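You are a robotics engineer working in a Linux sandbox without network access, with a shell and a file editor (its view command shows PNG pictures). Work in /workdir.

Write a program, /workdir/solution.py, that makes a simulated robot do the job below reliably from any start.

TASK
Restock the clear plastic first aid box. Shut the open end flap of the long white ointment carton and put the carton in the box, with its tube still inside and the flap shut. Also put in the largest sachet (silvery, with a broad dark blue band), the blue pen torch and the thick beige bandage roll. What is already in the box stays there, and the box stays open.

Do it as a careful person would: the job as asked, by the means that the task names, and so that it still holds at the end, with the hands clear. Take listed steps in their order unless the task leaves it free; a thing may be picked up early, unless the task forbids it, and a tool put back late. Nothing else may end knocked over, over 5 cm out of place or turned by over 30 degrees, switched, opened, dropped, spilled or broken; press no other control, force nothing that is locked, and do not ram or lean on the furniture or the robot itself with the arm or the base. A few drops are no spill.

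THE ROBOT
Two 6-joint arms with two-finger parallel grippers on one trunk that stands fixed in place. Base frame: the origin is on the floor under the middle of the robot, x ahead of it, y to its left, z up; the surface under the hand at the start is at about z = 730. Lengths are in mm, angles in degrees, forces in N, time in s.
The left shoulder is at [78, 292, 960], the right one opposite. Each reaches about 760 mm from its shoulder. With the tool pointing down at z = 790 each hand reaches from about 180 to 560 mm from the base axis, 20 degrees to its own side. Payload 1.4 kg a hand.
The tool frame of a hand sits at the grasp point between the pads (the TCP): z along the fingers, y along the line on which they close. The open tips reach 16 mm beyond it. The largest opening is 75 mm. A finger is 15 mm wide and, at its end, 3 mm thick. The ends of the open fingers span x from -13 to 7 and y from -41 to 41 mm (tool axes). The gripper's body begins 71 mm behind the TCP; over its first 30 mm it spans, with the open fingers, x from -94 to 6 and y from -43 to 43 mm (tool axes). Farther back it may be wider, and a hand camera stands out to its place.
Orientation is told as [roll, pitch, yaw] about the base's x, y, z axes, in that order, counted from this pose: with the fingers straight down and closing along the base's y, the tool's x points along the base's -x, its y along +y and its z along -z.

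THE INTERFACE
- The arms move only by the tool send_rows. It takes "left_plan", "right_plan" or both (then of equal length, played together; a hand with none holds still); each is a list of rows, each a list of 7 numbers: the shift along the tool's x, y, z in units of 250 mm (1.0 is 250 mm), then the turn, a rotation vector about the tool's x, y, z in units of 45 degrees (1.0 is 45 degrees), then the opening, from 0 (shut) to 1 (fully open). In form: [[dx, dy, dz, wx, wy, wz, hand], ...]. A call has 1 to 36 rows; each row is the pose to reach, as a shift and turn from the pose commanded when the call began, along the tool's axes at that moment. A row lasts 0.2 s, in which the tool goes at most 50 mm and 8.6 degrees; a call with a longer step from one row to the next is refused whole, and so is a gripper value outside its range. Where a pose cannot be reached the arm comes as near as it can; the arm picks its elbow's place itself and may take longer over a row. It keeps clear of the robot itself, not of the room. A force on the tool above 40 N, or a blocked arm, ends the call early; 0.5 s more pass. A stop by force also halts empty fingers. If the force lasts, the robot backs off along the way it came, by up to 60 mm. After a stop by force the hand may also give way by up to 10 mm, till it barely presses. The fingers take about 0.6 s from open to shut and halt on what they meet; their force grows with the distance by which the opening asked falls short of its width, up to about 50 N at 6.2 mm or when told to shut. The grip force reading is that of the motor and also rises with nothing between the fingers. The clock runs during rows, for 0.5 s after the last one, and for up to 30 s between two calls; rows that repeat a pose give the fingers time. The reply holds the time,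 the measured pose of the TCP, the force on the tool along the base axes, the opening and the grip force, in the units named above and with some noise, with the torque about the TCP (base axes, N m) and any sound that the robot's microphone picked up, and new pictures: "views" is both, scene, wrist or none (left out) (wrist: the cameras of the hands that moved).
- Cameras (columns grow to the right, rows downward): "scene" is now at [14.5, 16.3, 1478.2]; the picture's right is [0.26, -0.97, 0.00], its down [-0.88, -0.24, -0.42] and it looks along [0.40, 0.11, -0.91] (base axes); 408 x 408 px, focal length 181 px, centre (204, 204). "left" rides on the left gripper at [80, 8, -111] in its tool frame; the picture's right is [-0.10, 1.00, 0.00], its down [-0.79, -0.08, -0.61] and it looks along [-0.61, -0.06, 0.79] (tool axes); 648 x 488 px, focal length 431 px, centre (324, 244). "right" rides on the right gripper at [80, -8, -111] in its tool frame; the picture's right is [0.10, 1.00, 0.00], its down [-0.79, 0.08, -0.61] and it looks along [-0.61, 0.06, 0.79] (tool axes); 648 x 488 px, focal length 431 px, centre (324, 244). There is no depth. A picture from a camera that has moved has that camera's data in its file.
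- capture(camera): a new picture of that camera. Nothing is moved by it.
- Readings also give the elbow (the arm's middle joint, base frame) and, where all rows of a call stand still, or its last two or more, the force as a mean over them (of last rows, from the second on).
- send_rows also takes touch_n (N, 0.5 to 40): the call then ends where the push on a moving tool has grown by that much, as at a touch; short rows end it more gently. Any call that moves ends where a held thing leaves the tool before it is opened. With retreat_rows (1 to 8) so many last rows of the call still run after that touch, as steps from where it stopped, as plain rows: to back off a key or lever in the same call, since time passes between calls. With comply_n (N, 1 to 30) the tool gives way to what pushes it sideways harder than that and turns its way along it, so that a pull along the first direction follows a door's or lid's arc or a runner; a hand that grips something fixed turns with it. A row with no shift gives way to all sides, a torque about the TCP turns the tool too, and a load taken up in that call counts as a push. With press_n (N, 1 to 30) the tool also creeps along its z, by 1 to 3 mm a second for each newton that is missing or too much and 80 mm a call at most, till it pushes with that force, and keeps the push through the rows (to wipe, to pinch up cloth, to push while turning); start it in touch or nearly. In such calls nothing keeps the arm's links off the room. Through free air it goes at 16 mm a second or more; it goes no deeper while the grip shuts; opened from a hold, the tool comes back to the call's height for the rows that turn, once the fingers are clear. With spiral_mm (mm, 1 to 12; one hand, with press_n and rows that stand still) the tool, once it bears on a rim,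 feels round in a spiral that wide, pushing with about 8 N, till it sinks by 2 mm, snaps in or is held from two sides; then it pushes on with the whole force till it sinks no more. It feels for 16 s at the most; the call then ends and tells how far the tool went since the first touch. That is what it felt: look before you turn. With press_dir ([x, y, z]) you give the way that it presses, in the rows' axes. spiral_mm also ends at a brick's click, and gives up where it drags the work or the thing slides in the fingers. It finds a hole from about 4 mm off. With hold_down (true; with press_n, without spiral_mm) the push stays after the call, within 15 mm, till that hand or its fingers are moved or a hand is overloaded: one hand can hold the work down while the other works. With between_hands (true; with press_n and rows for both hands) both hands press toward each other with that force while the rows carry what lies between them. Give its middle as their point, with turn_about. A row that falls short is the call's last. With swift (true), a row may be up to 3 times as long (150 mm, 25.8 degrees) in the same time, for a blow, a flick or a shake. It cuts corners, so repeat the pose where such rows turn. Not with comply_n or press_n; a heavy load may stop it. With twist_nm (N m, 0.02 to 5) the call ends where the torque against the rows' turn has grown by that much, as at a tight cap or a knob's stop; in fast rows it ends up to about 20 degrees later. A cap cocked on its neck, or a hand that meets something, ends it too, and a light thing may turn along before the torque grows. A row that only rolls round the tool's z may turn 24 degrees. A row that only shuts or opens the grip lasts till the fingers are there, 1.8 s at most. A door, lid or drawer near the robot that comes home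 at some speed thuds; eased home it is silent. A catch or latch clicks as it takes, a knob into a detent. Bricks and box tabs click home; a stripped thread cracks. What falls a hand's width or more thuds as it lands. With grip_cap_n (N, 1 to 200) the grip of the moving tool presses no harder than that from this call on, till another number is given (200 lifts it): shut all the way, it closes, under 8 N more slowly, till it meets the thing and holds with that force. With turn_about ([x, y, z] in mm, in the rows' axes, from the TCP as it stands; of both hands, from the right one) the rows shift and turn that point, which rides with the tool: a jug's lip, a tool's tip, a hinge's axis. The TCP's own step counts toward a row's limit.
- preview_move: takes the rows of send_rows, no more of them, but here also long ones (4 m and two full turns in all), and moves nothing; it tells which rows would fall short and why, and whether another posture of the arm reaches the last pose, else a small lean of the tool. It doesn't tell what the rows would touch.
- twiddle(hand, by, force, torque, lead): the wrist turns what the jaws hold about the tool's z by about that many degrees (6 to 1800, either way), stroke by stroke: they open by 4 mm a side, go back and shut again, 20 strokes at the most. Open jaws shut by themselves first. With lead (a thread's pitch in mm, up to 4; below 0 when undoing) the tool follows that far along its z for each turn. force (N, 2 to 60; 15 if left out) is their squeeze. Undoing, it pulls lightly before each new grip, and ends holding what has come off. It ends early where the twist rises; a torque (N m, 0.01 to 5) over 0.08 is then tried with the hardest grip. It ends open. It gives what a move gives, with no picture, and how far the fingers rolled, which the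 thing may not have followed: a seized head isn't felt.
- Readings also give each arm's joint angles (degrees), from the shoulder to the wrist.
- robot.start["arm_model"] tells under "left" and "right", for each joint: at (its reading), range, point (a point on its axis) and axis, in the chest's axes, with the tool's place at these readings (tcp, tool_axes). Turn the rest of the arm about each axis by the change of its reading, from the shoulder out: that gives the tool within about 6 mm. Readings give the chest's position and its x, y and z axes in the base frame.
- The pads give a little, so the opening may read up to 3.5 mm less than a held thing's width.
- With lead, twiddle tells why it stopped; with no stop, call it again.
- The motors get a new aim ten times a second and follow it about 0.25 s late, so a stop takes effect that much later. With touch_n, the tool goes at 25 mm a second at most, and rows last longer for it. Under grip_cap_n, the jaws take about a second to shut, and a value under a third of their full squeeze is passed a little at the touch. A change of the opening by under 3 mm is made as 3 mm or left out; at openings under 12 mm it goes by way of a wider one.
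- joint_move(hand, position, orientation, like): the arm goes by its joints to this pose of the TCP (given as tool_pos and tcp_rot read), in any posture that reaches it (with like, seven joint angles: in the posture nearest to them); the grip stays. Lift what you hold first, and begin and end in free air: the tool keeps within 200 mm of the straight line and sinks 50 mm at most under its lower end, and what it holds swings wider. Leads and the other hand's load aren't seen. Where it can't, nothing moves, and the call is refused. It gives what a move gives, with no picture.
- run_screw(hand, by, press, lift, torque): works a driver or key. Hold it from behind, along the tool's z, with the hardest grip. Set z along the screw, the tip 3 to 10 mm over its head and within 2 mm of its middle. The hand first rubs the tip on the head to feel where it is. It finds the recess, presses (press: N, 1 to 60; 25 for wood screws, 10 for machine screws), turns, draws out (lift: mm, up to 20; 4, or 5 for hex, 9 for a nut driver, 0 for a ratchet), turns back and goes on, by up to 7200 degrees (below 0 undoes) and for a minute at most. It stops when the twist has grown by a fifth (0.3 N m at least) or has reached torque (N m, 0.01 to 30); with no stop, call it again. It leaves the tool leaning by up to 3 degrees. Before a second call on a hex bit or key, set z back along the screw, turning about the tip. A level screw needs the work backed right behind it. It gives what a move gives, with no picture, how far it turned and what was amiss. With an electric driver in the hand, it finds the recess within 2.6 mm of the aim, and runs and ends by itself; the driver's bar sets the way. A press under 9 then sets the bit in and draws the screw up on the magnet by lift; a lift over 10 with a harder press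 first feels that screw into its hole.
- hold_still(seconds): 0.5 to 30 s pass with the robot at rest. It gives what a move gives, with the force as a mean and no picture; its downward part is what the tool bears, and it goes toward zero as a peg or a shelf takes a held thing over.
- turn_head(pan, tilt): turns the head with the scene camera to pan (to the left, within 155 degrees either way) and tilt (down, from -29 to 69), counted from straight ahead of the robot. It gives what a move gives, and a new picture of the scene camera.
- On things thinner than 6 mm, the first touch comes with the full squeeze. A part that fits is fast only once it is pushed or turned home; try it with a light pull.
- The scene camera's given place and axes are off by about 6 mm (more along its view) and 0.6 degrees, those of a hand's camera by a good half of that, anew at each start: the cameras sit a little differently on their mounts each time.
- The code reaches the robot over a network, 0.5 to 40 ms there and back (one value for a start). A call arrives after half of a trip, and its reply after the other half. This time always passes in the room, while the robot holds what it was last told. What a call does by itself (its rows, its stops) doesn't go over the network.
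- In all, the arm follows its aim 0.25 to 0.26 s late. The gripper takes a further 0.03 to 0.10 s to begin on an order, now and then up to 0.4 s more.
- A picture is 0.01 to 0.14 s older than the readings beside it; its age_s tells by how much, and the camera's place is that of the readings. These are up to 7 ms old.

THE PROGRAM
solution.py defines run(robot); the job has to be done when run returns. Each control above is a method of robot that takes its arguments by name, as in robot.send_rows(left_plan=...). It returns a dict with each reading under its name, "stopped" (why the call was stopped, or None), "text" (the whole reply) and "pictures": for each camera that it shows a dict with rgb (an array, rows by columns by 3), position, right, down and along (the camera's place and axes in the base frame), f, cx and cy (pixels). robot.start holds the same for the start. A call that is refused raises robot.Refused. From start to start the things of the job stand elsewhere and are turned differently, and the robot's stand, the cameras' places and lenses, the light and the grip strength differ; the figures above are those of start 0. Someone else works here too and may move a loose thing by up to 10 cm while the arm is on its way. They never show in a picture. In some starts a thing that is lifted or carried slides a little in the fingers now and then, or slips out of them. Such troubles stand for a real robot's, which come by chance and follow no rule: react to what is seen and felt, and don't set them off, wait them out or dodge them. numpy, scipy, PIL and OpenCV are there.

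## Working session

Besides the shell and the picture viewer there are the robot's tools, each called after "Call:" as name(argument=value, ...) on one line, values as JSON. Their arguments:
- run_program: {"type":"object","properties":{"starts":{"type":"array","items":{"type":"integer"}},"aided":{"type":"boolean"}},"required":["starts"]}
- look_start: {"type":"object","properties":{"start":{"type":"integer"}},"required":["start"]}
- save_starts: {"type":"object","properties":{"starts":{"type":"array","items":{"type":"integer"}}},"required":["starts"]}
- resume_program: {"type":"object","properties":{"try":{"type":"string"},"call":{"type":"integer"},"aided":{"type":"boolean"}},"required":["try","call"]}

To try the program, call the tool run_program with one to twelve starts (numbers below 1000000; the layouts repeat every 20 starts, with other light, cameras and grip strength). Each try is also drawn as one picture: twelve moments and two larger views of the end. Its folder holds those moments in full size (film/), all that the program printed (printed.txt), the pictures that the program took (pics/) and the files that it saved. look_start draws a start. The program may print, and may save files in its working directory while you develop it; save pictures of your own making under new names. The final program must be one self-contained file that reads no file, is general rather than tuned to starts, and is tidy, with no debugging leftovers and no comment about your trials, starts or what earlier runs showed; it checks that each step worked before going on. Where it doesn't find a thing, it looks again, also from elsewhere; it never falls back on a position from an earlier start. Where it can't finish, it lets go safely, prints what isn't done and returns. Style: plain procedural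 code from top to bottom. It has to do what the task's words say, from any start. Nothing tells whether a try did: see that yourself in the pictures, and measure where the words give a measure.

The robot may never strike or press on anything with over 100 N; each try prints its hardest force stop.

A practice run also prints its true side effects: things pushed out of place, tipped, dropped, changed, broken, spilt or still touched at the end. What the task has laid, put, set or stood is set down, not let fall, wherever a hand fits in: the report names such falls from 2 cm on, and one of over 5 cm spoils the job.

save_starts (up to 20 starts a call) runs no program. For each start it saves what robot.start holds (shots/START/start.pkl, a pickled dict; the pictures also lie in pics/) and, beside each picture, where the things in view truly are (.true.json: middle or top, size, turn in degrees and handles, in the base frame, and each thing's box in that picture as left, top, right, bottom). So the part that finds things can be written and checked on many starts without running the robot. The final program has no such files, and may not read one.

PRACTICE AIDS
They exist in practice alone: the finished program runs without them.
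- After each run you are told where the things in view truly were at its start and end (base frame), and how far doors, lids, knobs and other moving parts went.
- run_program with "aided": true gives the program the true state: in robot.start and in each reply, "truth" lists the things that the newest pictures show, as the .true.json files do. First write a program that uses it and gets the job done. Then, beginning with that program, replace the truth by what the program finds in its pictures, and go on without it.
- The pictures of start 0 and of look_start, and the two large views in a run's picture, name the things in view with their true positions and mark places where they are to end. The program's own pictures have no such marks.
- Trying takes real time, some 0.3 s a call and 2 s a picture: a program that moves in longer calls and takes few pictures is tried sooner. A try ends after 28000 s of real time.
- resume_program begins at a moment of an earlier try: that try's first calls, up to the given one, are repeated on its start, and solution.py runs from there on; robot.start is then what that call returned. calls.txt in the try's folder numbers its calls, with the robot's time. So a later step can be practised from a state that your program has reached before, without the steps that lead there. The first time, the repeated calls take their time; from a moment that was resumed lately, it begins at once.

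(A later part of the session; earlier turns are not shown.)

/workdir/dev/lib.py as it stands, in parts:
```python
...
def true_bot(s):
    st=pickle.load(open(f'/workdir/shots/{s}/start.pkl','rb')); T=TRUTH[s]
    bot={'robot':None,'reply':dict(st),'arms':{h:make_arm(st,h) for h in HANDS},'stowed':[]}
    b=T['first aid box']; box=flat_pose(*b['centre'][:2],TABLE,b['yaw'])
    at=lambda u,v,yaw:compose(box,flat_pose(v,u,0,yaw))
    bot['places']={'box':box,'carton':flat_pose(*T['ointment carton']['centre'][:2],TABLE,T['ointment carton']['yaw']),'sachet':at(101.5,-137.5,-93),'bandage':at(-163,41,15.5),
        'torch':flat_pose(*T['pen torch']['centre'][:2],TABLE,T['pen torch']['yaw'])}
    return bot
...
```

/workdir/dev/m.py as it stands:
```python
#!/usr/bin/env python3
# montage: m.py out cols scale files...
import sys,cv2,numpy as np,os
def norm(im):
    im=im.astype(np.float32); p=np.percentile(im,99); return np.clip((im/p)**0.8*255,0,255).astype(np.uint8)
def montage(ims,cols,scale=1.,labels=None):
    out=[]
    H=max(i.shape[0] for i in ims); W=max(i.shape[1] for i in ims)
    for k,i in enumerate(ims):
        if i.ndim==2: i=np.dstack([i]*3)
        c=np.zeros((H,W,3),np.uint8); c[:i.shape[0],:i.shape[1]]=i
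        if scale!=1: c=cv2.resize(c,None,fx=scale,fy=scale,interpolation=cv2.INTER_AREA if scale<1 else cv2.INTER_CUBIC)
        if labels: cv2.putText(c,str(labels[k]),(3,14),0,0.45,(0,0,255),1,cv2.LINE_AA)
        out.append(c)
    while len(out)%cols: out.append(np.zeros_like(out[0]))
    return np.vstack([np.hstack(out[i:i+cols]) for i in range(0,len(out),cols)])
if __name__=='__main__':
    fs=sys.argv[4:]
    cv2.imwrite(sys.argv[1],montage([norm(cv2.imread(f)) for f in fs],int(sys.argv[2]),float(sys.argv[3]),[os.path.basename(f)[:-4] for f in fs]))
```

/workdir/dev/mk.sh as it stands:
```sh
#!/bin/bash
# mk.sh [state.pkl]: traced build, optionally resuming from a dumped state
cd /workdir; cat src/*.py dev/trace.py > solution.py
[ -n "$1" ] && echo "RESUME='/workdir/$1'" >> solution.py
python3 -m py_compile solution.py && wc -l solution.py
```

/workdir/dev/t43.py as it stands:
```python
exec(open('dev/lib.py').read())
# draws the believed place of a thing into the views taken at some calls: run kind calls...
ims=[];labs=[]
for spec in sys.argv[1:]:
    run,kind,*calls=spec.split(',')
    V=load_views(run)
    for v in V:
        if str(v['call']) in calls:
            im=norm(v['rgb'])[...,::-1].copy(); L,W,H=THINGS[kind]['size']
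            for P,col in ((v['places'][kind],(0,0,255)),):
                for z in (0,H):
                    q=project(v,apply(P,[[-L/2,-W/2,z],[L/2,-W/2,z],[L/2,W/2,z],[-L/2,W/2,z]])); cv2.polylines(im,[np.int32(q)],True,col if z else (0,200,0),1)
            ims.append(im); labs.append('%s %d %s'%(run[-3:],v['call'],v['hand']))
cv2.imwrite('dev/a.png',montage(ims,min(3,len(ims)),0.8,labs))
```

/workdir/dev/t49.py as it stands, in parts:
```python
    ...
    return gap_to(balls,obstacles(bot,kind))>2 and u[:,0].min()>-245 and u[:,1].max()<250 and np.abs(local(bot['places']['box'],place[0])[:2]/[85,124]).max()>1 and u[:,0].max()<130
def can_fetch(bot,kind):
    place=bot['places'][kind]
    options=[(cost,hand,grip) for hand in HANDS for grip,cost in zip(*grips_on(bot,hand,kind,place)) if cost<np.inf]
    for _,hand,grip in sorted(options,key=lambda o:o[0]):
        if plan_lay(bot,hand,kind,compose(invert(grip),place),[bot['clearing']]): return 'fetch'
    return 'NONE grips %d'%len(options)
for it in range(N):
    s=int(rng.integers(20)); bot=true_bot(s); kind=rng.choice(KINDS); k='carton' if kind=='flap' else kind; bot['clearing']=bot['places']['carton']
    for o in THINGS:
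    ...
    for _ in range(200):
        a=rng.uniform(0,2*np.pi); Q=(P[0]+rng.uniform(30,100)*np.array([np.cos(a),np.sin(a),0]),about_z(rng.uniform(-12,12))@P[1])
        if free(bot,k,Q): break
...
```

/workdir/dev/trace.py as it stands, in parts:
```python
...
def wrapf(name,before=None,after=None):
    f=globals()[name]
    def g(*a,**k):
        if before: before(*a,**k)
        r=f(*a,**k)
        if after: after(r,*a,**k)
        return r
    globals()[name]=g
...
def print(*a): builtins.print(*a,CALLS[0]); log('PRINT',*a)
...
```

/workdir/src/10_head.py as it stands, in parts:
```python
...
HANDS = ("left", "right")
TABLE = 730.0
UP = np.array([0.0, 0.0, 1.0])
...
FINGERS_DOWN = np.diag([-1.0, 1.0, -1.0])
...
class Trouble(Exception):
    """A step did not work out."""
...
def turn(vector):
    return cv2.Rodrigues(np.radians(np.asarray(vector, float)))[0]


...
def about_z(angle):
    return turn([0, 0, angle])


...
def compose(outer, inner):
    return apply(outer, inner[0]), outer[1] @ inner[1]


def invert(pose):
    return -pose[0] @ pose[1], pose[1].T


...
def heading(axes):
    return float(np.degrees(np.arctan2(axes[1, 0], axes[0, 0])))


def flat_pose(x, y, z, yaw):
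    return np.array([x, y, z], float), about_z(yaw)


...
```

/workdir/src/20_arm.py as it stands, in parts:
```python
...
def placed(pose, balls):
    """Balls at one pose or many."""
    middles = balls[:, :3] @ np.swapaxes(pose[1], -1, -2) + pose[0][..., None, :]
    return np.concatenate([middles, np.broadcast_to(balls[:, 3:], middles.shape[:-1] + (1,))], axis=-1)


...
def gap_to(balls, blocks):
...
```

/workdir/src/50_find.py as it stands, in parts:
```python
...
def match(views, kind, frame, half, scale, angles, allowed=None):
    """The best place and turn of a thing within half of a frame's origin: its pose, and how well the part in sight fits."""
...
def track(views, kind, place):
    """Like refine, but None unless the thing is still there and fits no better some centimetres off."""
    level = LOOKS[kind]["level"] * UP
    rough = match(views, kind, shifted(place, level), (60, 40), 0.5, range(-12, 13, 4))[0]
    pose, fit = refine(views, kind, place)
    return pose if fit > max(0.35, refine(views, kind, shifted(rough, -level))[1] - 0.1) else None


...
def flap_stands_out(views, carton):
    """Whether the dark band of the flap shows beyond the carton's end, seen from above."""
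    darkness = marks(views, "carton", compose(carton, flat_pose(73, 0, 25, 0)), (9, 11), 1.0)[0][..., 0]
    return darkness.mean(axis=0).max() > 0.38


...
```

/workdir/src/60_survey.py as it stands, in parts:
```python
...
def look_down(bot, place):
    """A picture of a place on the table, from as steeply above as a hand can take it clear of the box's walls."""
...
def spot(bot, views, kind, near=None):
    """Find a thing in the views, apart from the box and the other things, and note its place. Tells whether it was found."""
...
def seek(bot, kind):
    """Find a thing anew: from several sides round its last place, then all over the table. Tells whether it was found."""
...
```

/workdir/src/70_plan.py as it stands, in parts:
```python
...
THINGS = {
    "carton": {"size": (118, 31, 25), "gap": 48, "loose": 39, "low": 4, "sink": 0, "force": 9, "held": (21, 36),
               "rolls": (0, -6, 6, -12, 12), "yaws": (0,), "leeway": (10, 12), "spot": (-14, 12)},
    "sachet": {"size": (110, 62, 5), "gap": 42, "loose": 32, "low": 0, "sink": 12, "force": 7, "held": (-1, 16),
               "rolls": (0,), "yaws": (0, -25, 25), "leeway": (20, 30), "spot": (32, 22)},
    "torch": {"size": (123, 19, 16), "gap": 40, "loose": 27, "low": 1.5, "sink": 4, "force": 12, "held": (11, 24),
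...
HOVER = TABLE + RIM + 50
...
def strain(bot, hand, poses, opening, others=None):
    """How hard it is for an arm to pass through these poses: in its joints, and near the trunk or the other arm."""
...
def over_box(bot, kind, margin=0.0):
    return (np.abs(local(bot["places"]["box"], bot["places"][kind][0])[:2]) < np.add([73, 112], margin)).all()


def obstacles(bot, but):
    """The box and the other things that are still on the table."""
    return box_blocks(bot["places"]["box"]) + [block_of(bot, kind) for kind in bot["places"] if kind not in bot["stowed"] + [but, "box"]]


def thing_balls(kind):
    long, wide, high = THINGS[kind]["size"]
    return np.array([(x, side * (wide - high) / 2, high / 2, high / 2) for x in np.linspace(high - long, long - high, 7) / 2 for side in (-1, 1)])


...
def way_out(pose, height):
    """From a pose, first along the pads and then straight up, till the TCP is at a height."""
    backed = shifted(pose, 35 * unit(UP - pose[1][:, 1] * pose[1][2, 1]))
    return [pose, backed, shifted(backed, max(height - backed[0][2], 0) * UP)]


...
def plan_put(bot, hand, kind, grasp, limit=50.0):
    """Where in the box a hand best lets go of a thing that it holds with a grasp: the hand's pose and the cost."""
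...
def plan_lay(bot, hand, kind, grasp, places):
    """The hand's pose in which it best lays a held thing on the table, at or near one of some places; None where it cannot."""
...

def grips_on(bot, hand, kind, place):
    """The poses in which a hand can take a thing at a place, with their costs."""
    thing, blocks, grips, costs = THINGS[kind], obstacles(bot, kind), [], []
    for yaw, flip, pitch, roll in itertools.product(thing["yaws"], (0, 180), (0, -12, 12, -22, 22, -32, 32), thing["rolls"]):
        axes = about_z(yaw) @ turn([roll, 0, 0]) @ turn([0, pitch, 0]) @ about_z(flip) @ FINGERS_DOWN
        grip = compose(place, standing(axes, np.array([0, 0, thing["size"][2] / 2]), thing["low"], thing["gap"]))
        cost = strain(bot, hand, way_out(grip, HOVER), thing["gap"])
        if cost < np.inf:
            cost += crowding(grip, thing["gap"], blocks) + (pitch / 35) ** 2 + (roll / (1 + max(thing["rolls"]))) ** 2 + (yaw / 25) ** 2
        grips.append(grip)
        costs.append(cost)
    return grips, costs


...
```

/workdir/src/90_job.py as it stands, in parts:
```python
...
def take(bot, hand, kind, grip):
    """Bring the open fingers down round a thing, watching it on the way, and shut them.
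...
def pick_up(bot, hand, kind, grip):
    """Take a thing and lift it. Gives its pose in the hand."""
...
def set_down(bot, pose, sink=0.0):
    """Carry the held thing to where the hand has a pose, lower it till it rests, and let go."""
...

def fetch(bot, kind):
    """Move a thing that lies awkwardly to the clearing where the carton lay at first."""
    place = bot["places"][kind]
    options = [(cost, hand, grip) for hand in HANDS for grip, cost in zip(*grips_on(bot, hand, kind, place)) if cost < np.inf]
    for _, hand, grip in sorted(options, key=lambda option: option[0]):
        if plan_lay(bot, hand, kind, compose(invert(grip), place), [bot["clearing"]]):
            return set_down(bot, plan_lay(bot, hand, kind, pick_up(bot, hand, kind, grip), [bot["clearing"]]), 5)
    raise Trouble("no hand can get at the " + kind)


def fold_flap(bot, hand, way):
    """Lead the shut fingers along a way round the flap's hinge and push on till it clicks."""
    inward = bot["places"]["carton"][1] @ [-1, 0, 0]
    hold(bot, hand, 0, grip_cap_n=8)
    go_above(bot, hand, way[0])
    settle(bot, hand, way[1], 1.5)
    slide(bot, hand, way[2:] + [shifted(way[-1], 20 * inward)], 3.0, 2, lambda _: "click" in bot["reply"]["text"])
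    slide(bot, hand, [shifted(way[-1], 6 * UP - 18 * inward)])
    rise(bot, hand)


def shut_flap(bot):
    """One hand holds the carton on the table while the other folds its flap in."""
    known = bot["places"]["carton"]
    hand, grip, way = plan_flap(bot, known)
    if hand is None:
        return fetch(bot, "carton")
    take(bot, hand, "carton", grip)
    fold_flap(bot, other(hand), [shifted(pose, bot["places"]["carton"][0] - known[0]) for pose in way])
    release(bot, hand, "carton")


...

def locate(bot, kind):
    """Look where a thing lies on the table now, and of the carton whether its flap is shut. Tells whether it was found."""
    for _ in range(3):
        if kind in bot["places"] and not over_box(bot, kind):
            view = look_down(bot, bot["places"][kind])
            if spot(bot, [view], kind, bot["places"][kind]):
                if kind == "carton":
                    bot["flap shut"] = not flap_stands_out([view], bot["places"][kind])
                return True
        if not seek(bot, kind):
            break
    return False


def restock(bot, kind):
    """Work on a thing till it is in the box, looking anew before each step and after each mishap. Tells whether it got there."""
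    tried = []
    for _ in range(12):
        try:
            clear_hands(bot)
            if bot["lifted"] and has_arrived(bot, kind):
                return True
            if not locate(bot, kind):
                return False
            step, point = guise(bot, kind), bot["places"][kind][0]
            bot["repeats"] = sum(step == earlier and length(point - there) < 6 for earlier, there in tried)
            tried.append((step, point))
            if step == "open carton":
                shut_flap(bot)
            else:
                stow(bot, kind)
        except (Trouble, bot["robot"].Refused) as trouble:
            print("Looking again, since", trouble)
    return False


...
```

```bash
cd /workdir && cat > dev/t50.py <<'EOF'
exec(open('dev/lib.py').read())
import re
cases=[]
for l in open('dev/mc_a.txt'):
    m=re.match(r'(\d+) (\w+) \[ *(-?\d+)\. +(-?\d+)\.\] (-?\d+).*NONE',l)
    if m: cases.append((int(m[1]),flat_pose(int(m[3]),int(m[4]),TABLE,int(m[5]))))
for name,ch in (('base',{}),('roll24',{'rolls':(0,-8,8,-16,16,-24,24)}),('roll32',{'rolls':(0,-16,16,-24,24,-32,32)}),('yaw15',{'yaws':(0,15,-15)}),('yaw30',{'yaws':(0,30,-30)}),('both',{'rolls':(0,-8,8,-16,16,-24,24),'yaws':(0,15,-15)})):
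    old=dict(THINGS['torch']); THINGS['torch'].update(ch); out=''
    for s,Q in cases:
        bot=true_bot(s); del bot['places']['carton'],bot['places']['sachet']; bot['places']['torch']=Q
        out+=' %3d'%sum(np.isfinite(grips_on(bot,h,'torch',Q)[1]).sum() for h in HANDS)
    print('%-8s'%name,out,flush=True); THINGS['torch']=old
print([ (int(Q[0][0]),int(Q[0][1]),round(heading(Q[1]))) for s,Q in cases])
# where can shut fingertips press on it?
for s,Q in cases:
    bot=true_bot(s); n=[]
    for h in HANDS:
        c=0
        for yaw,lean in itertools.product(range(0,360,30),(0,-15,15,-30,30)):
            axes=about_z(yaw)@turn([0,lean,0])@FINGERS_DOWN
            pose=(Q[0]+16*UP-axes@[0,0,16],axes)
            c+=strain(bot,h,way_out(pose,HOVER),0)<np.inf
        n.append(int(c))
    print(n,end=' ')
EOF
python3 dev/t50.py
```

```text
base        0   0   0   0   0   0   0   0   0   0   0   0
roll24      4   0   0   0   0   5   1   9   0   7   0   0
roll32     16   9   0   0   2  12   2  19   0  17   0   0
yaw15       0   0   0   0   0   1   0   4   0   1   0   0
yaw30       1   0   0   0   0   4   9   5   0   4   0   0
both       10   3   0   0   0  18   4  28   0  21   0   0
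[(181, -180, -79), (178, -119, 85), (170, 77, -96), (139, -121, 89), (168, -72, -57), (183, 48, -77), (175, -234, 30), (188, -118, -93), (158, -228, 16), (186, -106, -88), (160, -116, 73), (160, -36, -89)]
[2, 8] [3, 6] [0, 0] [0, 0] [0, 0] [9, 7] [1, 6] [3, 9] [0, 0] [3, 9] [0, 0] [0, 0] 
```

```bash
cd /workdir && cat > dev/t51.py <<'EOF'
exec(open('dev/lib.py').read())
# the bandage after a small drop beside the box: which extra grips help
rng=np.random.default_rng(3); cases=[]
while len(cases)<24:
    s=int(rng.integers(20)); bot=true_bot(s); P=bot['places']['bandage']
    Q=(P[0]+bot['places']['box'][1]@[rng.uniform(-20,20),rng.uniform(0,22),0],about_z(rng.uniform(-20,20))@P[1])
    bot['places']={'box':bot['places']['box'],'bandage':Q}; g=gap_to(placed(Q,thing_balls('bandage')),obstacles(bot,'bandage'))
    if 0<g<12: cases.append((bot,Q,g))
cases.sort(key=lambda c:c[2])
print('%-8s'%'gap',''.join(' %3d'%c[2] for c in cases))
for name,ch in (('base',{}),('roll36',{'rolls':(0,-12,12,-20,20,-28,28,-36,36)}),('gap50',{'gap':50}),('low9',{'low':9}),('low9,50',{'low':9,'gap':50}),('l9,50,36',{'low':9,'gap':50,'rolls':(0,-12,12,-20,20,-28,28,-36,36)})):
    old=dict(THINGS['bandage']); THINGS['bandage'].update(ch); out=''
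    for bot,Q,g in cases: out+=' %3d'%sum(np.isfinite(grips_on(bot,h,'bandage',Q)[1]).sum() for h in HANDS)
    print('%-8s'%name,out,flush=True); THINGS['bandage']=old
EOF
python3 dev/t51.py
```

```text
gap         0   0   0   1   2   3   3   3   4   4   5   5   6   6   7   8   8   8   9   9  10  10  11  11
base        4   1   0   5   5   7   5   5   5   0   8   2   0   7   7   9  11   8   9  14  15   4  10  20
roll36      8   5   0   9  10   8  11  10  10   7  12  12   0  12  13  15  22  13  15  23  24   7  16  31
gap50       5   3   0   5   5   9  10   6   6   5   9  10   0   9   8  10  21   9  11  15  17   4  12  22
low9        5   5   0   6   9  11  12   9   8   7  11  10   0   9   9  10  21  10  10  17  18   4  12  23
low9,50     6   6   0   6   8  11  16   9   8  11  11  18   0  12  11  10  24  11  12  17  18   4  13  28
l9,50,36   10  11  10  11  14  12  23  14  14  18  15  28   0  17  17  16  35  17  18  26  27   7  19  39
```

```bash
cd /workdir && python3 - <<'EOF'
s=open('src/70_plan.py').read()
s=s.replace('''def grips_on(bot, hand, kind, place):
    """The poses in which a hand can take a thing at a place, with their costs."""''','''def grips_on(bot, hand, kind, place, daring=1.0):
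    """The poses in which a hand can take a thing at a place, with their costs. Daring scales how far it may lean sideways."""''')
s=s.replace('''axes = about_z(yaw) @ turn([roll, 0, 0]) @ turn([0, pitch, 0]) @ about_z(flip) @ FINGERS_DOWN
        grip = compose''','''axes = about_z(yaw) @ turn([roll * daring, 0, 0]) @ turn([0, pitch, 0]) @ about_z(flip) @ FINGERS_DOWN
        grip = compose''')
open('src/70_plan.py','w').write(s)

s=open('src/90_job.py').read()
old=s[s.index('def fetch('):s.index('def fold_flap')]
new='''def fetch(bot, kind):
    """Move a thing that lies awkwardly to the clearing where the carton lay at first."""
    place, goals = bot["places"][kind], [compose(bot["clearing"], flat_pose(0, 0, 0, yaw)) for yaw in (0, 180, 90, 270)]
    for daring in (1.0, 1.3, 1.6, 2.0):
        options = [(cost, hand, grip) for hand in HANDS for grip, cost in zip(*grips_on(bot, hand, kind, place, daring))]
        for cost, hand, grip in sorted(options, key=lambda option: option[0]):
            if cost < np.inf and plan_lay(bot, hand, kind, compose(invert(grip), place), goals):
                set_down(bot, plan_lay(bot, hand, kind, pick_up(bot, hand, kind, grip), goals), 5)
                return
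    raise Trouble("no hand can get at the " + kind)


'''
s=s.replace(old,new)
old=s[s.index('def locate('):s.index('def restock')]
new='''def locate(bot, kind):
    """Look where a thing lies on the table now, and of the carton whether its flap is shut. Tells whether it was found."""
    for sought in (False, True):
        if seek(bot, kind) if sought else kind in bot["places"] and not over_box(bot, kind):
            view = look_down(bot, bot["places"][kind])
            if spot(bot, [view], kind, bot["places"][kind]) or sought:
                if kind == "carton":
                    bot["flap shut"] = not flap_stands_out([view], bot["places"][kind])
                return True
    return False


'''
s=s.replace(old,new)
s=s.replace('''    if hand is None:
        return fetch(bot, "carton")
    take(bot, hand, "carton", grip)''','''    if hand is None:
        fetch(bot, "carton")
        return
    take(bot, hand, "carton", grip)''')
s=s.replace('''    if hand is None:
        return fetch(bot, kind)
    set_down(bot, plan_put(bot, hand, kind, pick_up(bot, hand, kind, grip))[0])''','''    if hand is None:
        fetch(bot, kind)
    else:
        set_down(bot, plan_put(bot, hand, kind, pick_up(bot, hand, kind, grip))[0])''')
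open('src/90_job.py','w').write(s)
s=open('src/50_find.py').read()
s=s.replace("fit > max(0.35,","fit > max(0.2,")
open('src/50_find.py','w').write(s)

s=open('dev/t49.py').read()
old=s[s.index('def can_fetch'):s.index('for it in')]
s=s.replace(old,'''def can_fetch(bot,kind):
    place,goals=bot['places'][kind],[compose(bot["clearing"],flat_pose(0,0,0,yaw)) for yaw in (0,180,90,270)]; n=0
    for daring in (1,1.3,1.6,2):
        options=[(cost,hand,grip) for hand in HANDS for grip,cost in zip(*grips_on(bot,hand,kind,place,daring)) if cost<np.inf]; n+=len(options)
        for _,hand,grip in sorted(options,key=lambda o:o[0]):
            if plan_lay(bot,hand,kind,compose(invert(grip),place),goals): return 'fetch %.1f'%daring
    return 'NONE grips %d'%n
''').replace("rng.uniform(30,100)","rng.uniform(55,95)")
open('dev/t49.py','w').write(s)
EOF
export OMP_NUM_THREADS=1 OPENBLAS_NUM_THREADS=1
(timeout 400 python3 dev/t49.py 5 200 torch > dev/mc_a.txt &); timeout 400 python3 dev/t49.py 6 200 flap,carton,bandage > dev/mc_b.txt; sleep 3
for f in a b; do awk '{k=$2; n[k]++; if(/NONE/)x[k]++; if(/fetch/)y[k]++} END{for(k in n)print k,n[k],"fetch",y[k]+0,"none",x[k]+0}' dev/mc_$f.txt; done; grep -hE "NONE|fetch" dev/mc_?.txt | sort -k2,2 -k1,1n | head -60
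```

```text
torch 200 fetch 4 none 7
bandage 62 fetch 0 none 1
carton 77 fetch 6 none 2
flap 61 fetch 14 none 3
18 bandage [641.  37.] 26 box [ 102. -176.] gap 34 NONE grips 0 0s
2 carton [157. 359.] -98 box [-229.    2.] gap 36 NONE grips 0 1s
2 carton [161. 254.] -84 box [-227. -103.] gap 106 NONE grips 0 1s
2 carton [188. 369.] -82 box [-198.   12.] gap 17 fetch 1.6 1s
4 carton [407.  90.] -138 box [-113.  -57.] gap 9 fetch 1.3 1s
4 carton [419.  95.] -136 box [-108.  -46.] gap 5 fetch 2.0 1s
5 carton [411.  22.] -127 box [-111.  -53.] gap 5 fetch 1.3 1s
15 carton [330. -64.] -141 box [-109. -120.] gap 3 fetch 1.3 1s
18 carton [429. 192.] -90 box [-107.  -17.] gap 5 fetch 2.0 1s
0 flap [374.  51.] -137 box [-107.  -58.] gap 4 fetch 2.0 1s
0 flap [382.  65.] -138 box [-112.  -42.] gap 8 fetch 1.3 1s
2 flap [161. 343.] -93 box [-225.  -14.] gap 38 NONE grips 0 1s
2 flap [161. 368.] -81 box [-225.   11.] gap 44 NONE grips 0 1s
2 flap [163. 350.] -82 box [-223.   -7.] gap 43 NONE grips 0 1s
2 flap [268. 335.] -94 box [-118.  -24.] gap 11 fetch 1.0 0s
3 flap [405. -39.] -140 box [-123. -100.] gap 18 fetch 1.0 0s
3 flap [453. -13.] -133 box [-107.  -47.] gap 6 fetch 2.0 1s
7 flap [335.  22.] -146 box [-116. -106.] gap 6 fetch 1.0 0s
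10 flap [462.   3.] -131 box [-112.  -30.] gap 8 fetch 1.3 0s
12 flap [430. 131.] -83 box [-108.  -78.] gap 2 fetch 1.6 1s
14 flap [259.  71.] -146 box [-205. -124.] gap 95 fetch 1.0 6s
14 flap [363.  46.] -127 box [-113.  -69.] gap 7 fetch 1.3 1s
15 flap [279. -46.] -138 box [-158. -143.] gap 17 fetch 1.0 5s
15 flap [354. -28.] -143 box [-117.  -78.] gap 9 fetch 1.0 0s
17 flap [465.   5.] -132 box [-111.  -27.] gap 9 fetch 1.3 1s
18 flap [414. 109.] -103 box [-124. -100.] gap 12 fetch 1.0 0s
0 torch [175. -91.] -65 box [-153. -298.] gap 157 fetch 1.6 1s
3 torch [ 123. -200.] 21 box [-214. -411.] gap 253 NONE grips 0 1s
3 torch [ 138. -210.] 8 box [-197. -408.] gap 236 NONE grips 0 1s
3 torch [ 146. -206.] 19 box [-193. -400.] gap 230 NONE grips 0 1s
9 torch [ 163. -102.] -97 box [-204. -314.] gap 202 NONE grips 0 1s
9 torch [ 171. -120.] -94 box [-185. -322.] gap 197 fetch 2.0 1s
13 torch [ 189. -122.] 86 box [-171. -311.] gap 180 fetch 1.3 1s
14 torch [331. -13.] 67 box [ -95. -134.] gap 5 fetch 1.3 1s
15 torch [ 161. -102.] 7 box [-204. -265.] gap 123 NONE grips 0 2s
15 torch [ 163. -178.] -11 box [-150. -319.] gap 141 NONE grips 0 1s
15 torch [ 164. -126.] -3 box [-186. -280.] gap 127 NONE grips 0 2s
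```

```bash
cd /workdir && cat > dev/fault2.py <<'EOF'

# ======== DEV: refuses the first plan for each step, so that fetch and the lay-back are exercised
SEEN=set(); _plan_take,_plan_flap,_grips_on,_plan_put_in=plan_take,plan_flap,grips_on,set_down
def once(tag):
    new=tag not in SEEN; SEEN.add(tag); return new
def plan_take(bot,kind,place): return (None,None,50) if kind!='carton' and once(kind) else _plan_take(bot,kind,place)
def plan_flap(bot,c): return (None,None,None) if once('flap') else _plan_flap(bot,c)
def grips_on(bot,hand,kind,place,daring=None):
    g,c=_grips_on(bot,hand,kind,place,daring or 1.0)
    if daring and kind in('torch','bandage'):
        tilt=[np.degrees(np.arcsin(abs(p[1][2,1]))) for p in g]
        c=[x if t>(19 if kind=='torch' else 33) else np.inf for x,t in zip(c,tilt)]
    return g,c
def set_down(bot,pose,*a):
    if bot['held'][1]=='carton' and not a and once('put'): pose=None
    return _plan_put_in(bot,pose,*a)
wrapf('pick_up',before=lambda bot,hand,kind,grip:print('pick',kind,hand,'roll %.0f'%np.degrees(np.arcsin(abs(grip[1][2,1])))))
EOF
cat src/*.py dev/trace.py dev/fault2.py > solution.py && python3 -m py_compile solution.py && echo built
```

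```text
built
```

Call:
run_program(starts=[2,3,18], aided=true)

```text
start 2: the program ran to its end; ended at 668 s after 482 calls; force stops 0; side effects: none; picture: runs/023_start2/film.png
truly, at the start (base frame, mm): carton flap middle [217.0, 233.0, 758.0], turned to 100.0 degrees (shut 0.0, open 150.0); ointment carton middle [218.0, 304.0, 742.0], turned -91.0 degrees; first aid box middle [386.0, 361.0, 770.0], turned 1.0 degrees; rehydration salts sachet middle [250.0, 464.0, 732.0]; pen torch middle [214.0, 31.0, 738.0], turned -87.0 degrees; crepe bandage middle [430.0, 198.0, 750.0]; cotton wool roll middle [387.0, 438.0, 753.0]; clear plastic bag middle [380.0, 379.0, 761.0]; gauze bandage middle [344.0, 367.0, 751.0]; gauze swab middle [377.0, 352.0, 757.0], its own corners [[360.0, 307.0, 769.0], [422.0, 335.0, 751.0], [395.0, 397.0, 750.0], [333.0, 371.0, 771.0]], 100% lying open; blister pack middle [350.0, -20.0, 732.0], turned 0.0 degrees; first aid lid middle [386.0, 360.0, 736.0], turned -179.0 degrees; surgical tape roll middle [339.0, 280.0, 757.0], turned 90.0 degrees; bottle cap middle [366.0, 295.0, 750.0], turned 91.0 degrees; antiseptic bottle middle [405.0, 295.0, 750.0], turned 91.0 degrees; blister pack middle [345.0, -160.0, 732.0], turned 14.0 degrees
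truly, at the end (base frame, mm): carton flap middle [365.0, 308.0, 751.0], turned to -0.0 degrees (shut 0.0, open 150.0); ointment carton middle [372.0, 367.0, 750.0], turned -97.0 degrees; first aid box middle [388.0, 360.0, 770.0], turned 2.0 degrees; rehydration salts sachet middle [422.0, 385.0, 745.0]; pen torch middle [346.0, 373.0, 773.0], turned -85.0 degrees; crepe bandage middle [410.0, 368.0, 764.0]; hand gel pump bottle pump middle [212.0, -475.0, 928.0], slid to -0.0 (shut 0.0, open 13.0); lid middle [305.0, -440.0, 859.0], turned 80.0 degrees; hand gel pump bottle middle [210.0, -465.0, 818.0], turned 100.0 degrees; rubber stamp middle [200.0, -375.0, 769.0], turned 80.0 degrees; lid middle [210.0, -570.0, 940.0], turned 100.0 degrees; medicine bottle middle [305.0, -440.0, 798.0], turned 80.0 degrees; torch key middle [350.0, 350.0, 783.0], slid to -0.0 (shut 0.0, open 2.0); gauze bandage middle [335.0, 362.0, 752.0]; surgical tape roll middle [342.0, 278.0, 756.0], turned 90.0 degrees; inspection card middle [305.0, -335.0, 730.0], its own corners [[252.0, -378.0, 730.0], [362.0, -372.0, 730.0], [358.0, -292.0, 730.0], [248.0, -298.0, 730.0]], 100% lying open
truly, parts that move: carton flap turns from 0 (shut) to 150 (open) degrees: 100 at the start, -0 to 100 on the way, -0 at the end; hand gel pump bottle pump slides from 0 (shut) to 13 (open) mm: -0 at the start, -0 to -0 on the way, -0 at the end; tweezer arm turns from 0 (shut) to 2 (open) degrees: -0 at the start, -0 to -0 on the way, -0 at the end; torch key slides from 0 (shut) to 2 (open) mm: -0 at the start, -0 to -0 on the way, -0 at the end; Monday lid turns from 0 (shut) to 125 (open) degrees: -0 at the start, -0 to -0 on the way, -0 at the end; Tuesday lid turns from 0 (shut) to 125 (open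) degrees: -0 at the start, -0 to -0 on the way, -0 at the end; Wednesday lid turns from 0 (shut) to 125 (open) degrees: -0 at the start, -0 to -0 on the way, -0 at the end; Thursday lid turns from 0 (shut) to 125 (open) degrees: -0 at the start, -0 to -0 on the way, -0 at the end
pick carton left roll 12 55
changed (np.int64(0), np.int64(0)) 88
pick carton left roll 12 126
Looking again, since there is no place for the carton as it is held 141
changed (np.int64(4), np.int64(0)) 161
pick carton left roll 12 163
pick sachet left roll 0 199
changed (np.int64(3), np.int64(0)) 235
pick sachet left roll 0 237
Looking again, since the sachet is no longer where it was 244
pick sachet left roll 0 247
Looking again, since the sachet is no longer where it was 254
pick sachet left roll 0 257
pick torch left roll 21 295
changed (np.int64(0), np.int64(0)) 330
pick torch left roll 8 332
pick bandage left roll 36 369
changed (np.int64(0), np.int64(0)) 406
pick bandage left roll 36 408
changed (np.int64(0), np.int64(0)) 445
pick bandage left roll 28 447

start 3: the program ran to its end; ended at 714 s after 464 calls; force stops 0; side effects: none; picture: runs/023_start3/film.png
truly, at the start (base frame, mm): carton flap middle [354.0, -24.0, 758.0], turned to 100.0 degrees (shut 0.0, open 150.0); ointment carton middle [405.0, 25.0, 742.0], turned -136.0 degrees; first aid box middle [563.0, -53.0, 770.0], turned -44.0 degrees; rehydration salts sachet middle [540.0, 116.0, 732.0]; pen torch middle [211.0, -190.0, 738.0], turned 18.0 degrees; crepe bandage middle [480.0, -199.0, 750.0]; blister pack middle [269.0, -297.0, 732.0], turned -45.0 degrees; torch key middle [234.0, -182.0, 748.0], slid to -0.0 (shut 0.0, open 2.0); Monday lid middle [212.0, -455.0, 754.0],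 turned to -0.0 degrees (shut 0.0, open 125.0); Tuesday lid middle [231.0, -473.0, 754.0], turned to -0.0 degrees (shut 0.0, open 125.0); Wednesday lid middle [250.0, -491.0, 754.0], turned to -0.0 degrees (shut 0.0, open 125.0); Thursday lid middle [269.0, -508.0, 754.0], turned to -0.0 degrees (shut 0.0, open 125.0); Friday lid middle [288.0, -526.0, 754.0], turned to -0.0 degrees (shut 0.0, open 125.0); pill box middle [270.0, -508.0, 741.0], turned -43.0 degrees; surgical tape roll middle [473.0, -77.0, 757.0], turned 45.0 degrees; Saturday lid middle [307.0, -544.0, 754.0], turned to -0.0 degrees (shut 0.0, open 125.0)
truly, at the end (base frame, mm): carton flap middle [508.0, -71.0, 757.0], turned to -0.0 degrees (shut 0.0, open 150.0); ointment carton middle [557.0, -37.0, 754.0], turned -145.0 degrees; first aid box middle [560.0, -51.0, 770.0], turned -43.0 degrees; rehydration salts sachet middle [602.0, -61.0, 744.0]; pen torch middle [578.0, -57.0, 759.0], turned -146.0 degrees; crepe bandage middle [527.0, -117.0, 785.0]; blister pack middle [269.0, -297.0, 732.0], turned -45.0 degrees; Monday lid middle [212.0, -455.0, 754.0], turned to -0.0 degrees (shut 0.0, open 125.0); Tuesday lid middle [231.0, -473.0, 754.0], turned to -0.0 degrees (shut 0.0, open 125.0); Wednesday lid middle [250.0, -491.0, 754.0], turned to -0.0 degrees (shut 0.0, open 125.0); Thursday lid middle [269.0, -508.0, 754.0], turned to -0.0 degrees (shut 0.0, open 125.0); pill box middle [270.0, -508.0, 741.0], turned -43.0 degrees; Friday lid middle [288.0, -526.0, 754.0], turned to -0.0 degrees (shut 0.0, open 125.0); Saturday lid middle [307.0, -544.0, 754.0], turned to -0.0 degrees (shut 0.0, open 125.0); Sunday lid middle [326.0, -562.0, 754.0], turned to -0.0 degrees (shut 0.0,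 open 125.0); capsule dish middle [134.0, -566.0, 740.0], turned -45.0 degrees
truly, parts that move: carton flap turns from 0 (shut) to 150 (open) degrees: 100 at the start, 0 to 100 on the way, -0 at the end; torch key slides from 0 (shut) to 2 (open) mm: -0 at the start, -0 to -0 on the way, -0 at the end; Monday lid turns from 0 (shut) to 125 (open) degrees: -0 at the start, -0 to -0 on the way, -0 at the end; Tuesday lid turns from 0 (shut) to 125 (open) degrees: -0 at the start, -0 to -0 on the way, -0 at the end; Wednesday lid turns from 0 (shut) to 125 (open) degrees: -0 at the start, -0 to -0 on the way, -0 at the end; Thursday lid turns from 0 (shut) to 125 (open) degrees: -0 at the start, -0 to -0 on the way, -0 at the end; Friday lid turns from 0 (shut) to 125 (open) degrees: -0 at the start, -0 to -0 on the way, -0 at the end; Saturday lid turns from 0 (shut) to 125 (open) degrees: -0 at the start, -0 to -0 on the way, -0 at the end
pick carton left roll 0 57
changed (np.int64(3), np.int64(0)) 100
pick carton right roll 0 137
Looking again, since there is no place for the carton as it is held 155
changed (np.int64(8), np.int64(177)) 179
pick carton right roll 0 182
pick sachet left roll 0 223
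changed (np.int64(0), np.int64(0)) 269
pick sachet left roll 0 272
pick torch left roll 21 313
Looking again, since the torch is no longer where it was 317
pick torch left roll 0 321
Looking again, since the torch is no longer where it was 333
pick torch left roll 0 337
pick bandage right roll 36 383
changed (np.int64(0), np.int64(415)) 427
pick bandage right roll 20 430

start 18: the program ran to its end; ended at 669 s after 461 calls; force stops 0; side effects: none; picture: runs/023_start18/film.png
truly, at the start (base frame, mm): carton flap middle [367.0, 83.0, 758.0], turned to 100.0 degrees (shut 0.0, open 150.0); ointment carton middle [368.0, 154.0, 742.0], turned -91.0 degrees; first aid box middle [536.0, 211.0, 770.0], turned 1.0 degrees; rehydration salts sachet middle [400.0, 314.0, 732.0]; pen torch middle [321.0, -148.0, 738.0], turned -77.0 degrees; crepe bandage middle [580.0, 48.0, 750.0]; torch key middle [327.0, -171.0, 748.0], slid to -0.0 (shut 0.0, open 2.0); surgical tape roll middle [489.0, 130.0, 757.0], turned 90.0 degrees; gauze bandage middle [494.0, 217.0, 751.0]; gauze swab middle [527.0, 202.0, 757.0], its own corners [[510.0, 157.0, 769.0], [572.0, 185.0, 751.0], [545.0, 247.0, 750.0], [483.0, 221.0, 771.0]], 100% lying open; bottle cap middle [516.0, 145.0, 750.0], turned 91.0 degrees; clear plastic bag middle [530.0, 229.0, 761.0]; blister pack middle [500.0, -170.0, 732.0], turned 0.0 degrees; cotton wool roll middle [537.0, 288.0, 753.0]; first aid lid middle [536.0, 210.0, 736.0], turned -179.0 degrees; antiseptic bottle middle [555.0, 145.0, 750.0], turned 91.0 degrees
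truly, at the end (base frame, mm): ointment carton middle [513.0, 218.0, 759.0], turned 86.0 degrees; first aid box middle [530.0, 211.0, 770.0], turned 2.0 degrees; rehydration salts sachet middle [564.0, 244.0, 747.0]; pen torch middle [486.0, 229.0, 773.0], turned -101.0 degrees; crepe bandage middle [560.0, 212.0, 765.0]; contents list middle [385.0, -345.0, 731.0], its own corners [[338.0, -422.0, 730.0], [443.0, -415.0, 730.0], [432.0, -268.0, 730.0], [328.0, -275.0, 731.0]], 100% lying open; rubber stamp middle [350.0, -525.0, 769.0], turned 80.0 degrees; torch key middle [483.0, 205.0, 782.0], slid to -0.0 (shut 0.0, open 2.0); gauze bandage middle [478.0, 215.0, 751.0]; hand gel pump bottle middle [360.0, -615.0, 818.0], turned 100.0 degrees; lid middle [455.0, -590.0, 859.0], turned 80.0 degrees; blister pack middle [495.0, -310.0, 732.0], turned 14.0 degrees; inspection card middle [455.0, -485.0, 730.0], its own corners [[402.0, -528.0, 730.0], [512.0, -522.0, 730.0], [508.0, -442.0, 730.0], [398.0, -448.0, 730.0]], 100% lying open; cotton wool roll middle [537.0, 299.0, 753.0]; tweezer arm middle [507.0, -391.0, 735.0], turned to -0.0 degrees (shut 0.0, open 2.0); surgical tape roll middle [485.0, 129.0, 756.0], turned 90.0 degrees
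truly, parts that move: carton flap turns from 0 (shut) to 150 (open) degrees: 100 at the start, 0 to 100 on the way, 0 at the end; torch key slides from 0 (shut) to 2 (open) mm: -0 at the start, -0 to -0 on the way, -0 at the end; Monday lid turns from 0 (shut) to 125 (open) degrees: -0 at the start, -0 to -0 on the way, -0 at the end; Tuesday lid turns from 0 (shut) to 125 (open) degrees: -0 at the start, -0 to -0 on the way, -0 at the end; tweezer arm turns from 0 (shut) to 2 (open) degrees: -0 at the start, -0 to -0 on the way, -0 at the end; Wednesday lid turns from 0 (shut) to 125 (open) degrees: -0 at the start, -0 to -0 on the way, -0 at the end; Thursday lid turns from 0 (shut) to 125 (open) degrees: -0 at the start, -0 to -0 on the way, -0 at the end; hand gel pump bottle pump slides from 0 (shut) to 13 (open) mm: -0 at the start, -0 to -0 on the way, -0 at the end
pick carton left roll 0 55
changed (np.int64(3), np.int64(5)) 91
pick carton left roll 0 127
Looking again, since there is no place for the carton as it is held 143
changed (np.int64(9), np.int64(1)) 164
pick carton left roll 0 166
pick sachet left roll 0 204
changed (np.int64(2), np.int64(0)) 243
pick sachet left roll 0 245
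pick torch right roll 21 284
changed (np.int64(0), np.int64(0)) 333
pick torch left roll 0 335
pick bandage right roll 36 377
changed (np.int64(14), np.int64(350)) 425
pick bandage left roll 12 427
```

```bash
cd /workdir && ls runs/023_start3/film | tail -4; grep -E "TRACK|set_down|plan_take|lower|spot" runs/023_start3/log.txt | sed -n '/spot torch True/,$p' | tail -42 | cut -c1-120; grep -E "TRACK sachet" runs/023_start2/log.txt | tr '\n' ';'; python3 dev/m.py dev/a.png 3 0.8 $(ls runs/023_start3/pics/*.png | tail -1) $(ls runs/023_start3/pics/333*.png) $(ls runs/023_start2/pics/244*.png)
```

```text
08_375s.png
09_469s.png
10_581s.png
11_714s.png
245  set_down [-164.8  -49.2    0. ] -92.5 tilt 0
263    lower 3.8 l tcp [391.4  21.8 749. ] F [-2.1  3.1  6.2] w 4.4 g 7.8
272  spot sachet True [394.   25.5 730. ] -133.5
272  plan_take sachet left [  0.  -0. 180.] 0.5
276   TRACK sachet fit 0.80 d [-2.  -1.3] -0.5
279    lower 0.2 l tcp [393.9  25.9 772.5] F [-2.9  3.2  1.2] w 42.0 g 0.1
280   TRACK sachet fit 0.76 d [-1.3  0. ] -0.5
287    lower 1.0 l tcp [392.8  25.4 747. ] F [-3.3  2.5  9.1] w 42.0 g 0.3
288   TRACK sachet fit 0.64 d [ 8.7 -0. ] -4.5
291  set_down [33.2 20.  36.6] 90.0 tilt 30
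306    lower -4.0 l tcp [573.2 -62.4 777.7] F [-3.6  3.7  1.4] w 5.9 g 5.7
313  spot torch True [ 187.7 -195.6  730. ] 17.5
317   TRACK torch fit 0.13 None
321  spot torch True [ 187.  -195.8  730. ] 17.0
321  plan_take torch left [ 0. 12. -0.] 3.9
325   TRACK torch fit 0.65 d [4.  1.3] 0.5
332    lower -1.2 l tcp [ 188.5 -194.1  773.5] F [-1.5  4.8  1.8] w 39.9 g 0.1
333   TRACK torch fit 0.41 None
337  spot torch True [ 187.7 -195.6  730. ] 17.5
337  plan_take torch left [-0. 12.  0.] 3.7
341   TRACK torch fit 0.65 d [4.7 1.3] -0.5
345    lower 1.4 l tcp [ 188.9 -195.2  776. ] F [ 0.4 -0.4  1.2] w 39.9 g 0.0
346   TRACK torch fit 0.50 d [5.3 0. ] -0.5
354    lower 3.0 l tcp [ 189.8 -194.7  751.4] F [-2.8  6.3  5.4] w 39.9 g 0.3
355   TRACK torch fit -0.05 None
358  set_down [11.4 19.2 29. ] -90.0 tilt 26
375    lower 8.3 l tcp [563.3 -53.6 786.5] F [-3.2  2.2  3.7] w 18.9 g 8.8
383  spot bandage True [ 459.4 -204.7  730. ] 151.5
386   TRACK bandage fit 0.90 d [-1.3 -0.7] -1.5
391   TRACK bandage fit 0.90 d [-2.   0.7] -2.5
398    lower 0.7 r tcp [ 457.2 -211.3  765. ] F [-4.  -0.8  2.5] w 56.5 g 0.2
399   TRACK bandage fit 0.89 d [-0.   0.7] -4.5
402  set_down [-165.   -63.3    0. ] 177.5 tilt 0
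422    lower -3.1 r tcp [382.   13.  760.2] F [-3.3 -3.1  6.9] w 39.9 g 5.2
430  spot bandage True [380.4  17.8 730. ] -44.5
430  plan_take bandage right [  0.  -31.3 177.3] 6.0
434   TRACK bandage fit 0.83 d [ 2. -4.] -1.0
436   TRACK bandage fit 0.82 d [1.3 0. ] -1.0
442    lower -0.5 r tcp [375.6  12.5 758.1] F [-2.5 -2.3  2.2] w 56.1 g 0.0
443   TRACK bandage fit 0.84 d [ 3.3 -1.3] 1.0
446  set_down [ 24.  -67.2  23.3] 0.0 tilt 20
459    lower 17.8 r tcp [ 519.4 -117.8  798.5] F [-2.8 -1.2  5.6] w 42.4 g 5.6
202   TRACK sachet fit 0.77 d [-1.3  1.3] 0.5;206   TRACK sachet fit 0.76 d [-0.7  0.7] 0.5;212   TRACK sachet fit 0.68 d [-0.  2.] -1.0;240   TRACK sachet fit 0.38 d [0.7 0.7] 0.5;244   TRACK sachet fit 0.18 None;250   TRACK sachet fit 0.41 d [1.3 1.3] -0.5;254   TRACK sachet fit 0.18 None;260   TRACK sachet fit 0.37 d [1.3 2. ] 0.0;266   TRACK sachet fit 0.18 None;272   TRACK sachet fit 0.15 None;ls: cannot access 'runs/023_start3/pics/333*.png': No such file or directory
ls: cannot access 'runs/023_start2/pics/244*.png': No such file or directory
```

View /workdir/dev/a.png

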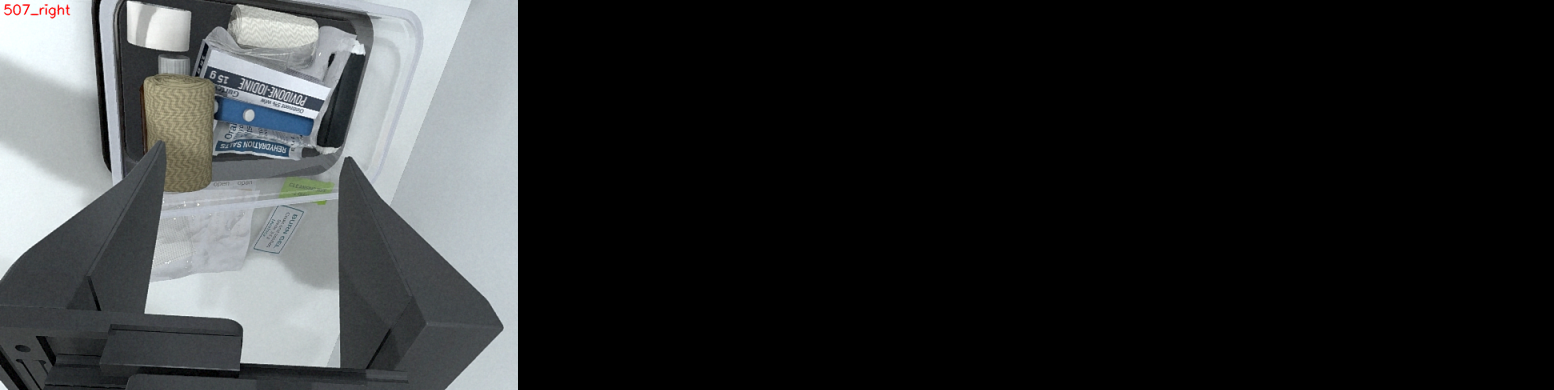

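```bash
cd /workdir && python3 dev/t43.py 023_start3,torch,313,317,333,355 023_start2,sachet,240,244; grep -E "torch" runs/023_start3/log.txt | head -8; grep -E "spot torch" runs/020_start203/log.txt runs/020_start217/log.txt runs/020_start215/log.txt runs/020_start213/log.txt
```

```text
51   refine torch 24 fit 0.76 [ 188.1 -194.8  730. ] 19.5 d [ 0.7 -0. ]
51   refine torch 24 fit 0.76 [ 183.5 -195.7  730. ] -161.0 d [ 4.  -0.7]
51  spot torch True [ 188.1 -194.8  730. ] 19.5
311 == STATE torch clock 472.4
313   refine torch 1 fit 0.91 [ 187.7 -195.6  730. ] 17.5 d [-0.7 -0.7]
313   refine torch 1 fit 0.85 [ 183.8 -196.6  730. ] -162.5 d [4.7 0.7]
313   refine torch 1 fit 0.90 [ 187.7 -195.6  730. ] 17.5 d [-0.7 -0.7]
313  spot torch True [ 187.7 -195.6  730. ] 17.5
runs/020_start203/log.txt:51  spot torch True [ 187.9 -194.1  730. ] 18.5
runs/020_start203/log.txt:167  spot torch True [ 187.4 -195.   730. ] 17.5
runs/020_start217/log.txt:51  spot torch True [ 220.6 -116.7  730. ] -6.0
runs/020_start217/log.txt:163  spot torch True [ 220.5 -119.8  730. ] -4.5
runs/020_start215/log.txt:51  spot torch True [ 220.7 -120.   730. ] -1.0
runs/020_start215/log.txt:159  spot torch True [ 220.  -121.3  730. ] -0.5
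runs/020_start213/log.txt:51  spot torch True [205.6 -68.2 730. ] 83.0
runs/020_start213/log.txt:165  spot torch True [204.3 -70.6 730. ] 83.0
```

View /workdir/dev/a.png

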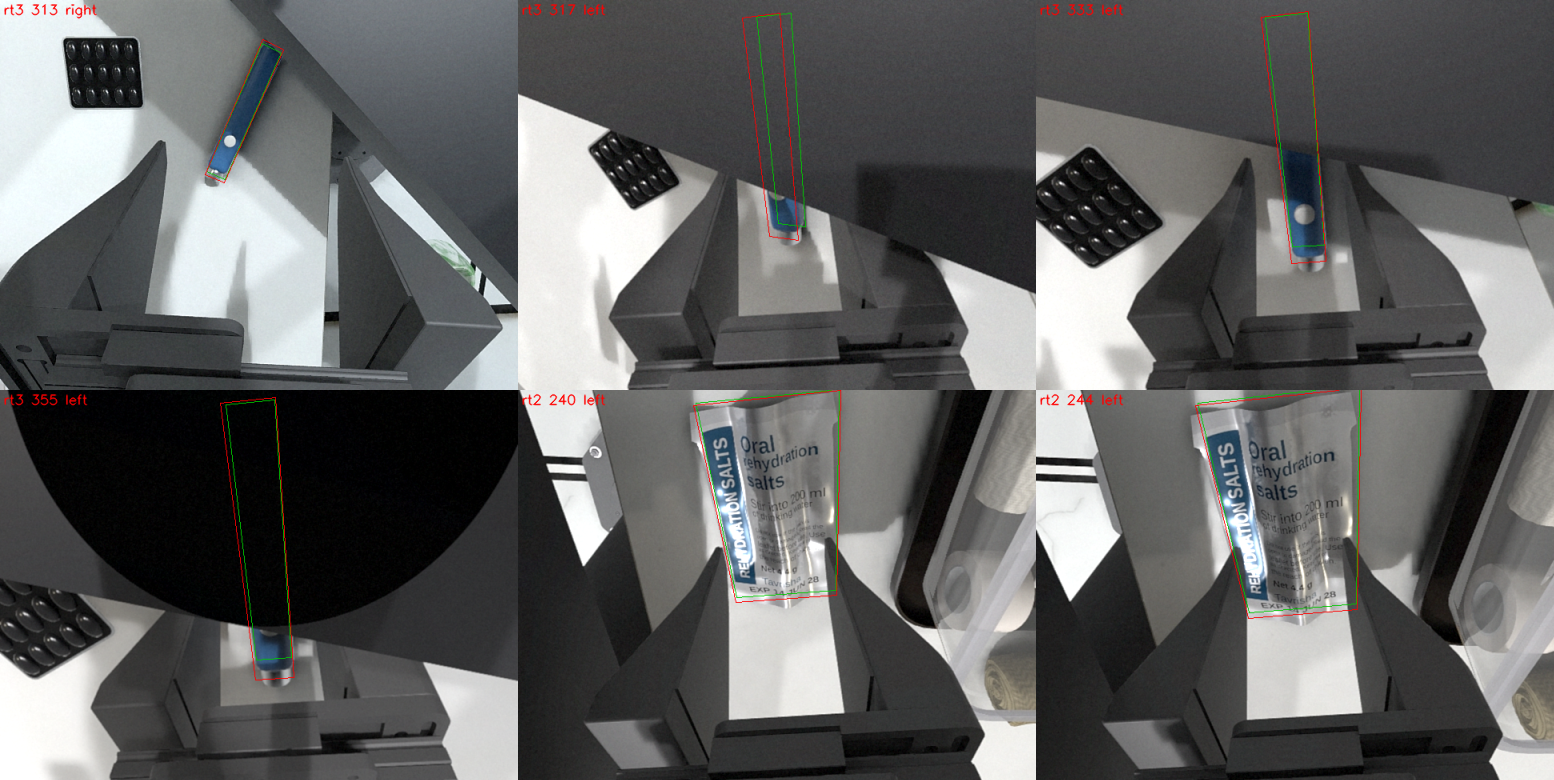

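```bash
cd /workdir && dev/mk.sh
```

```text
1430 solution.py
```

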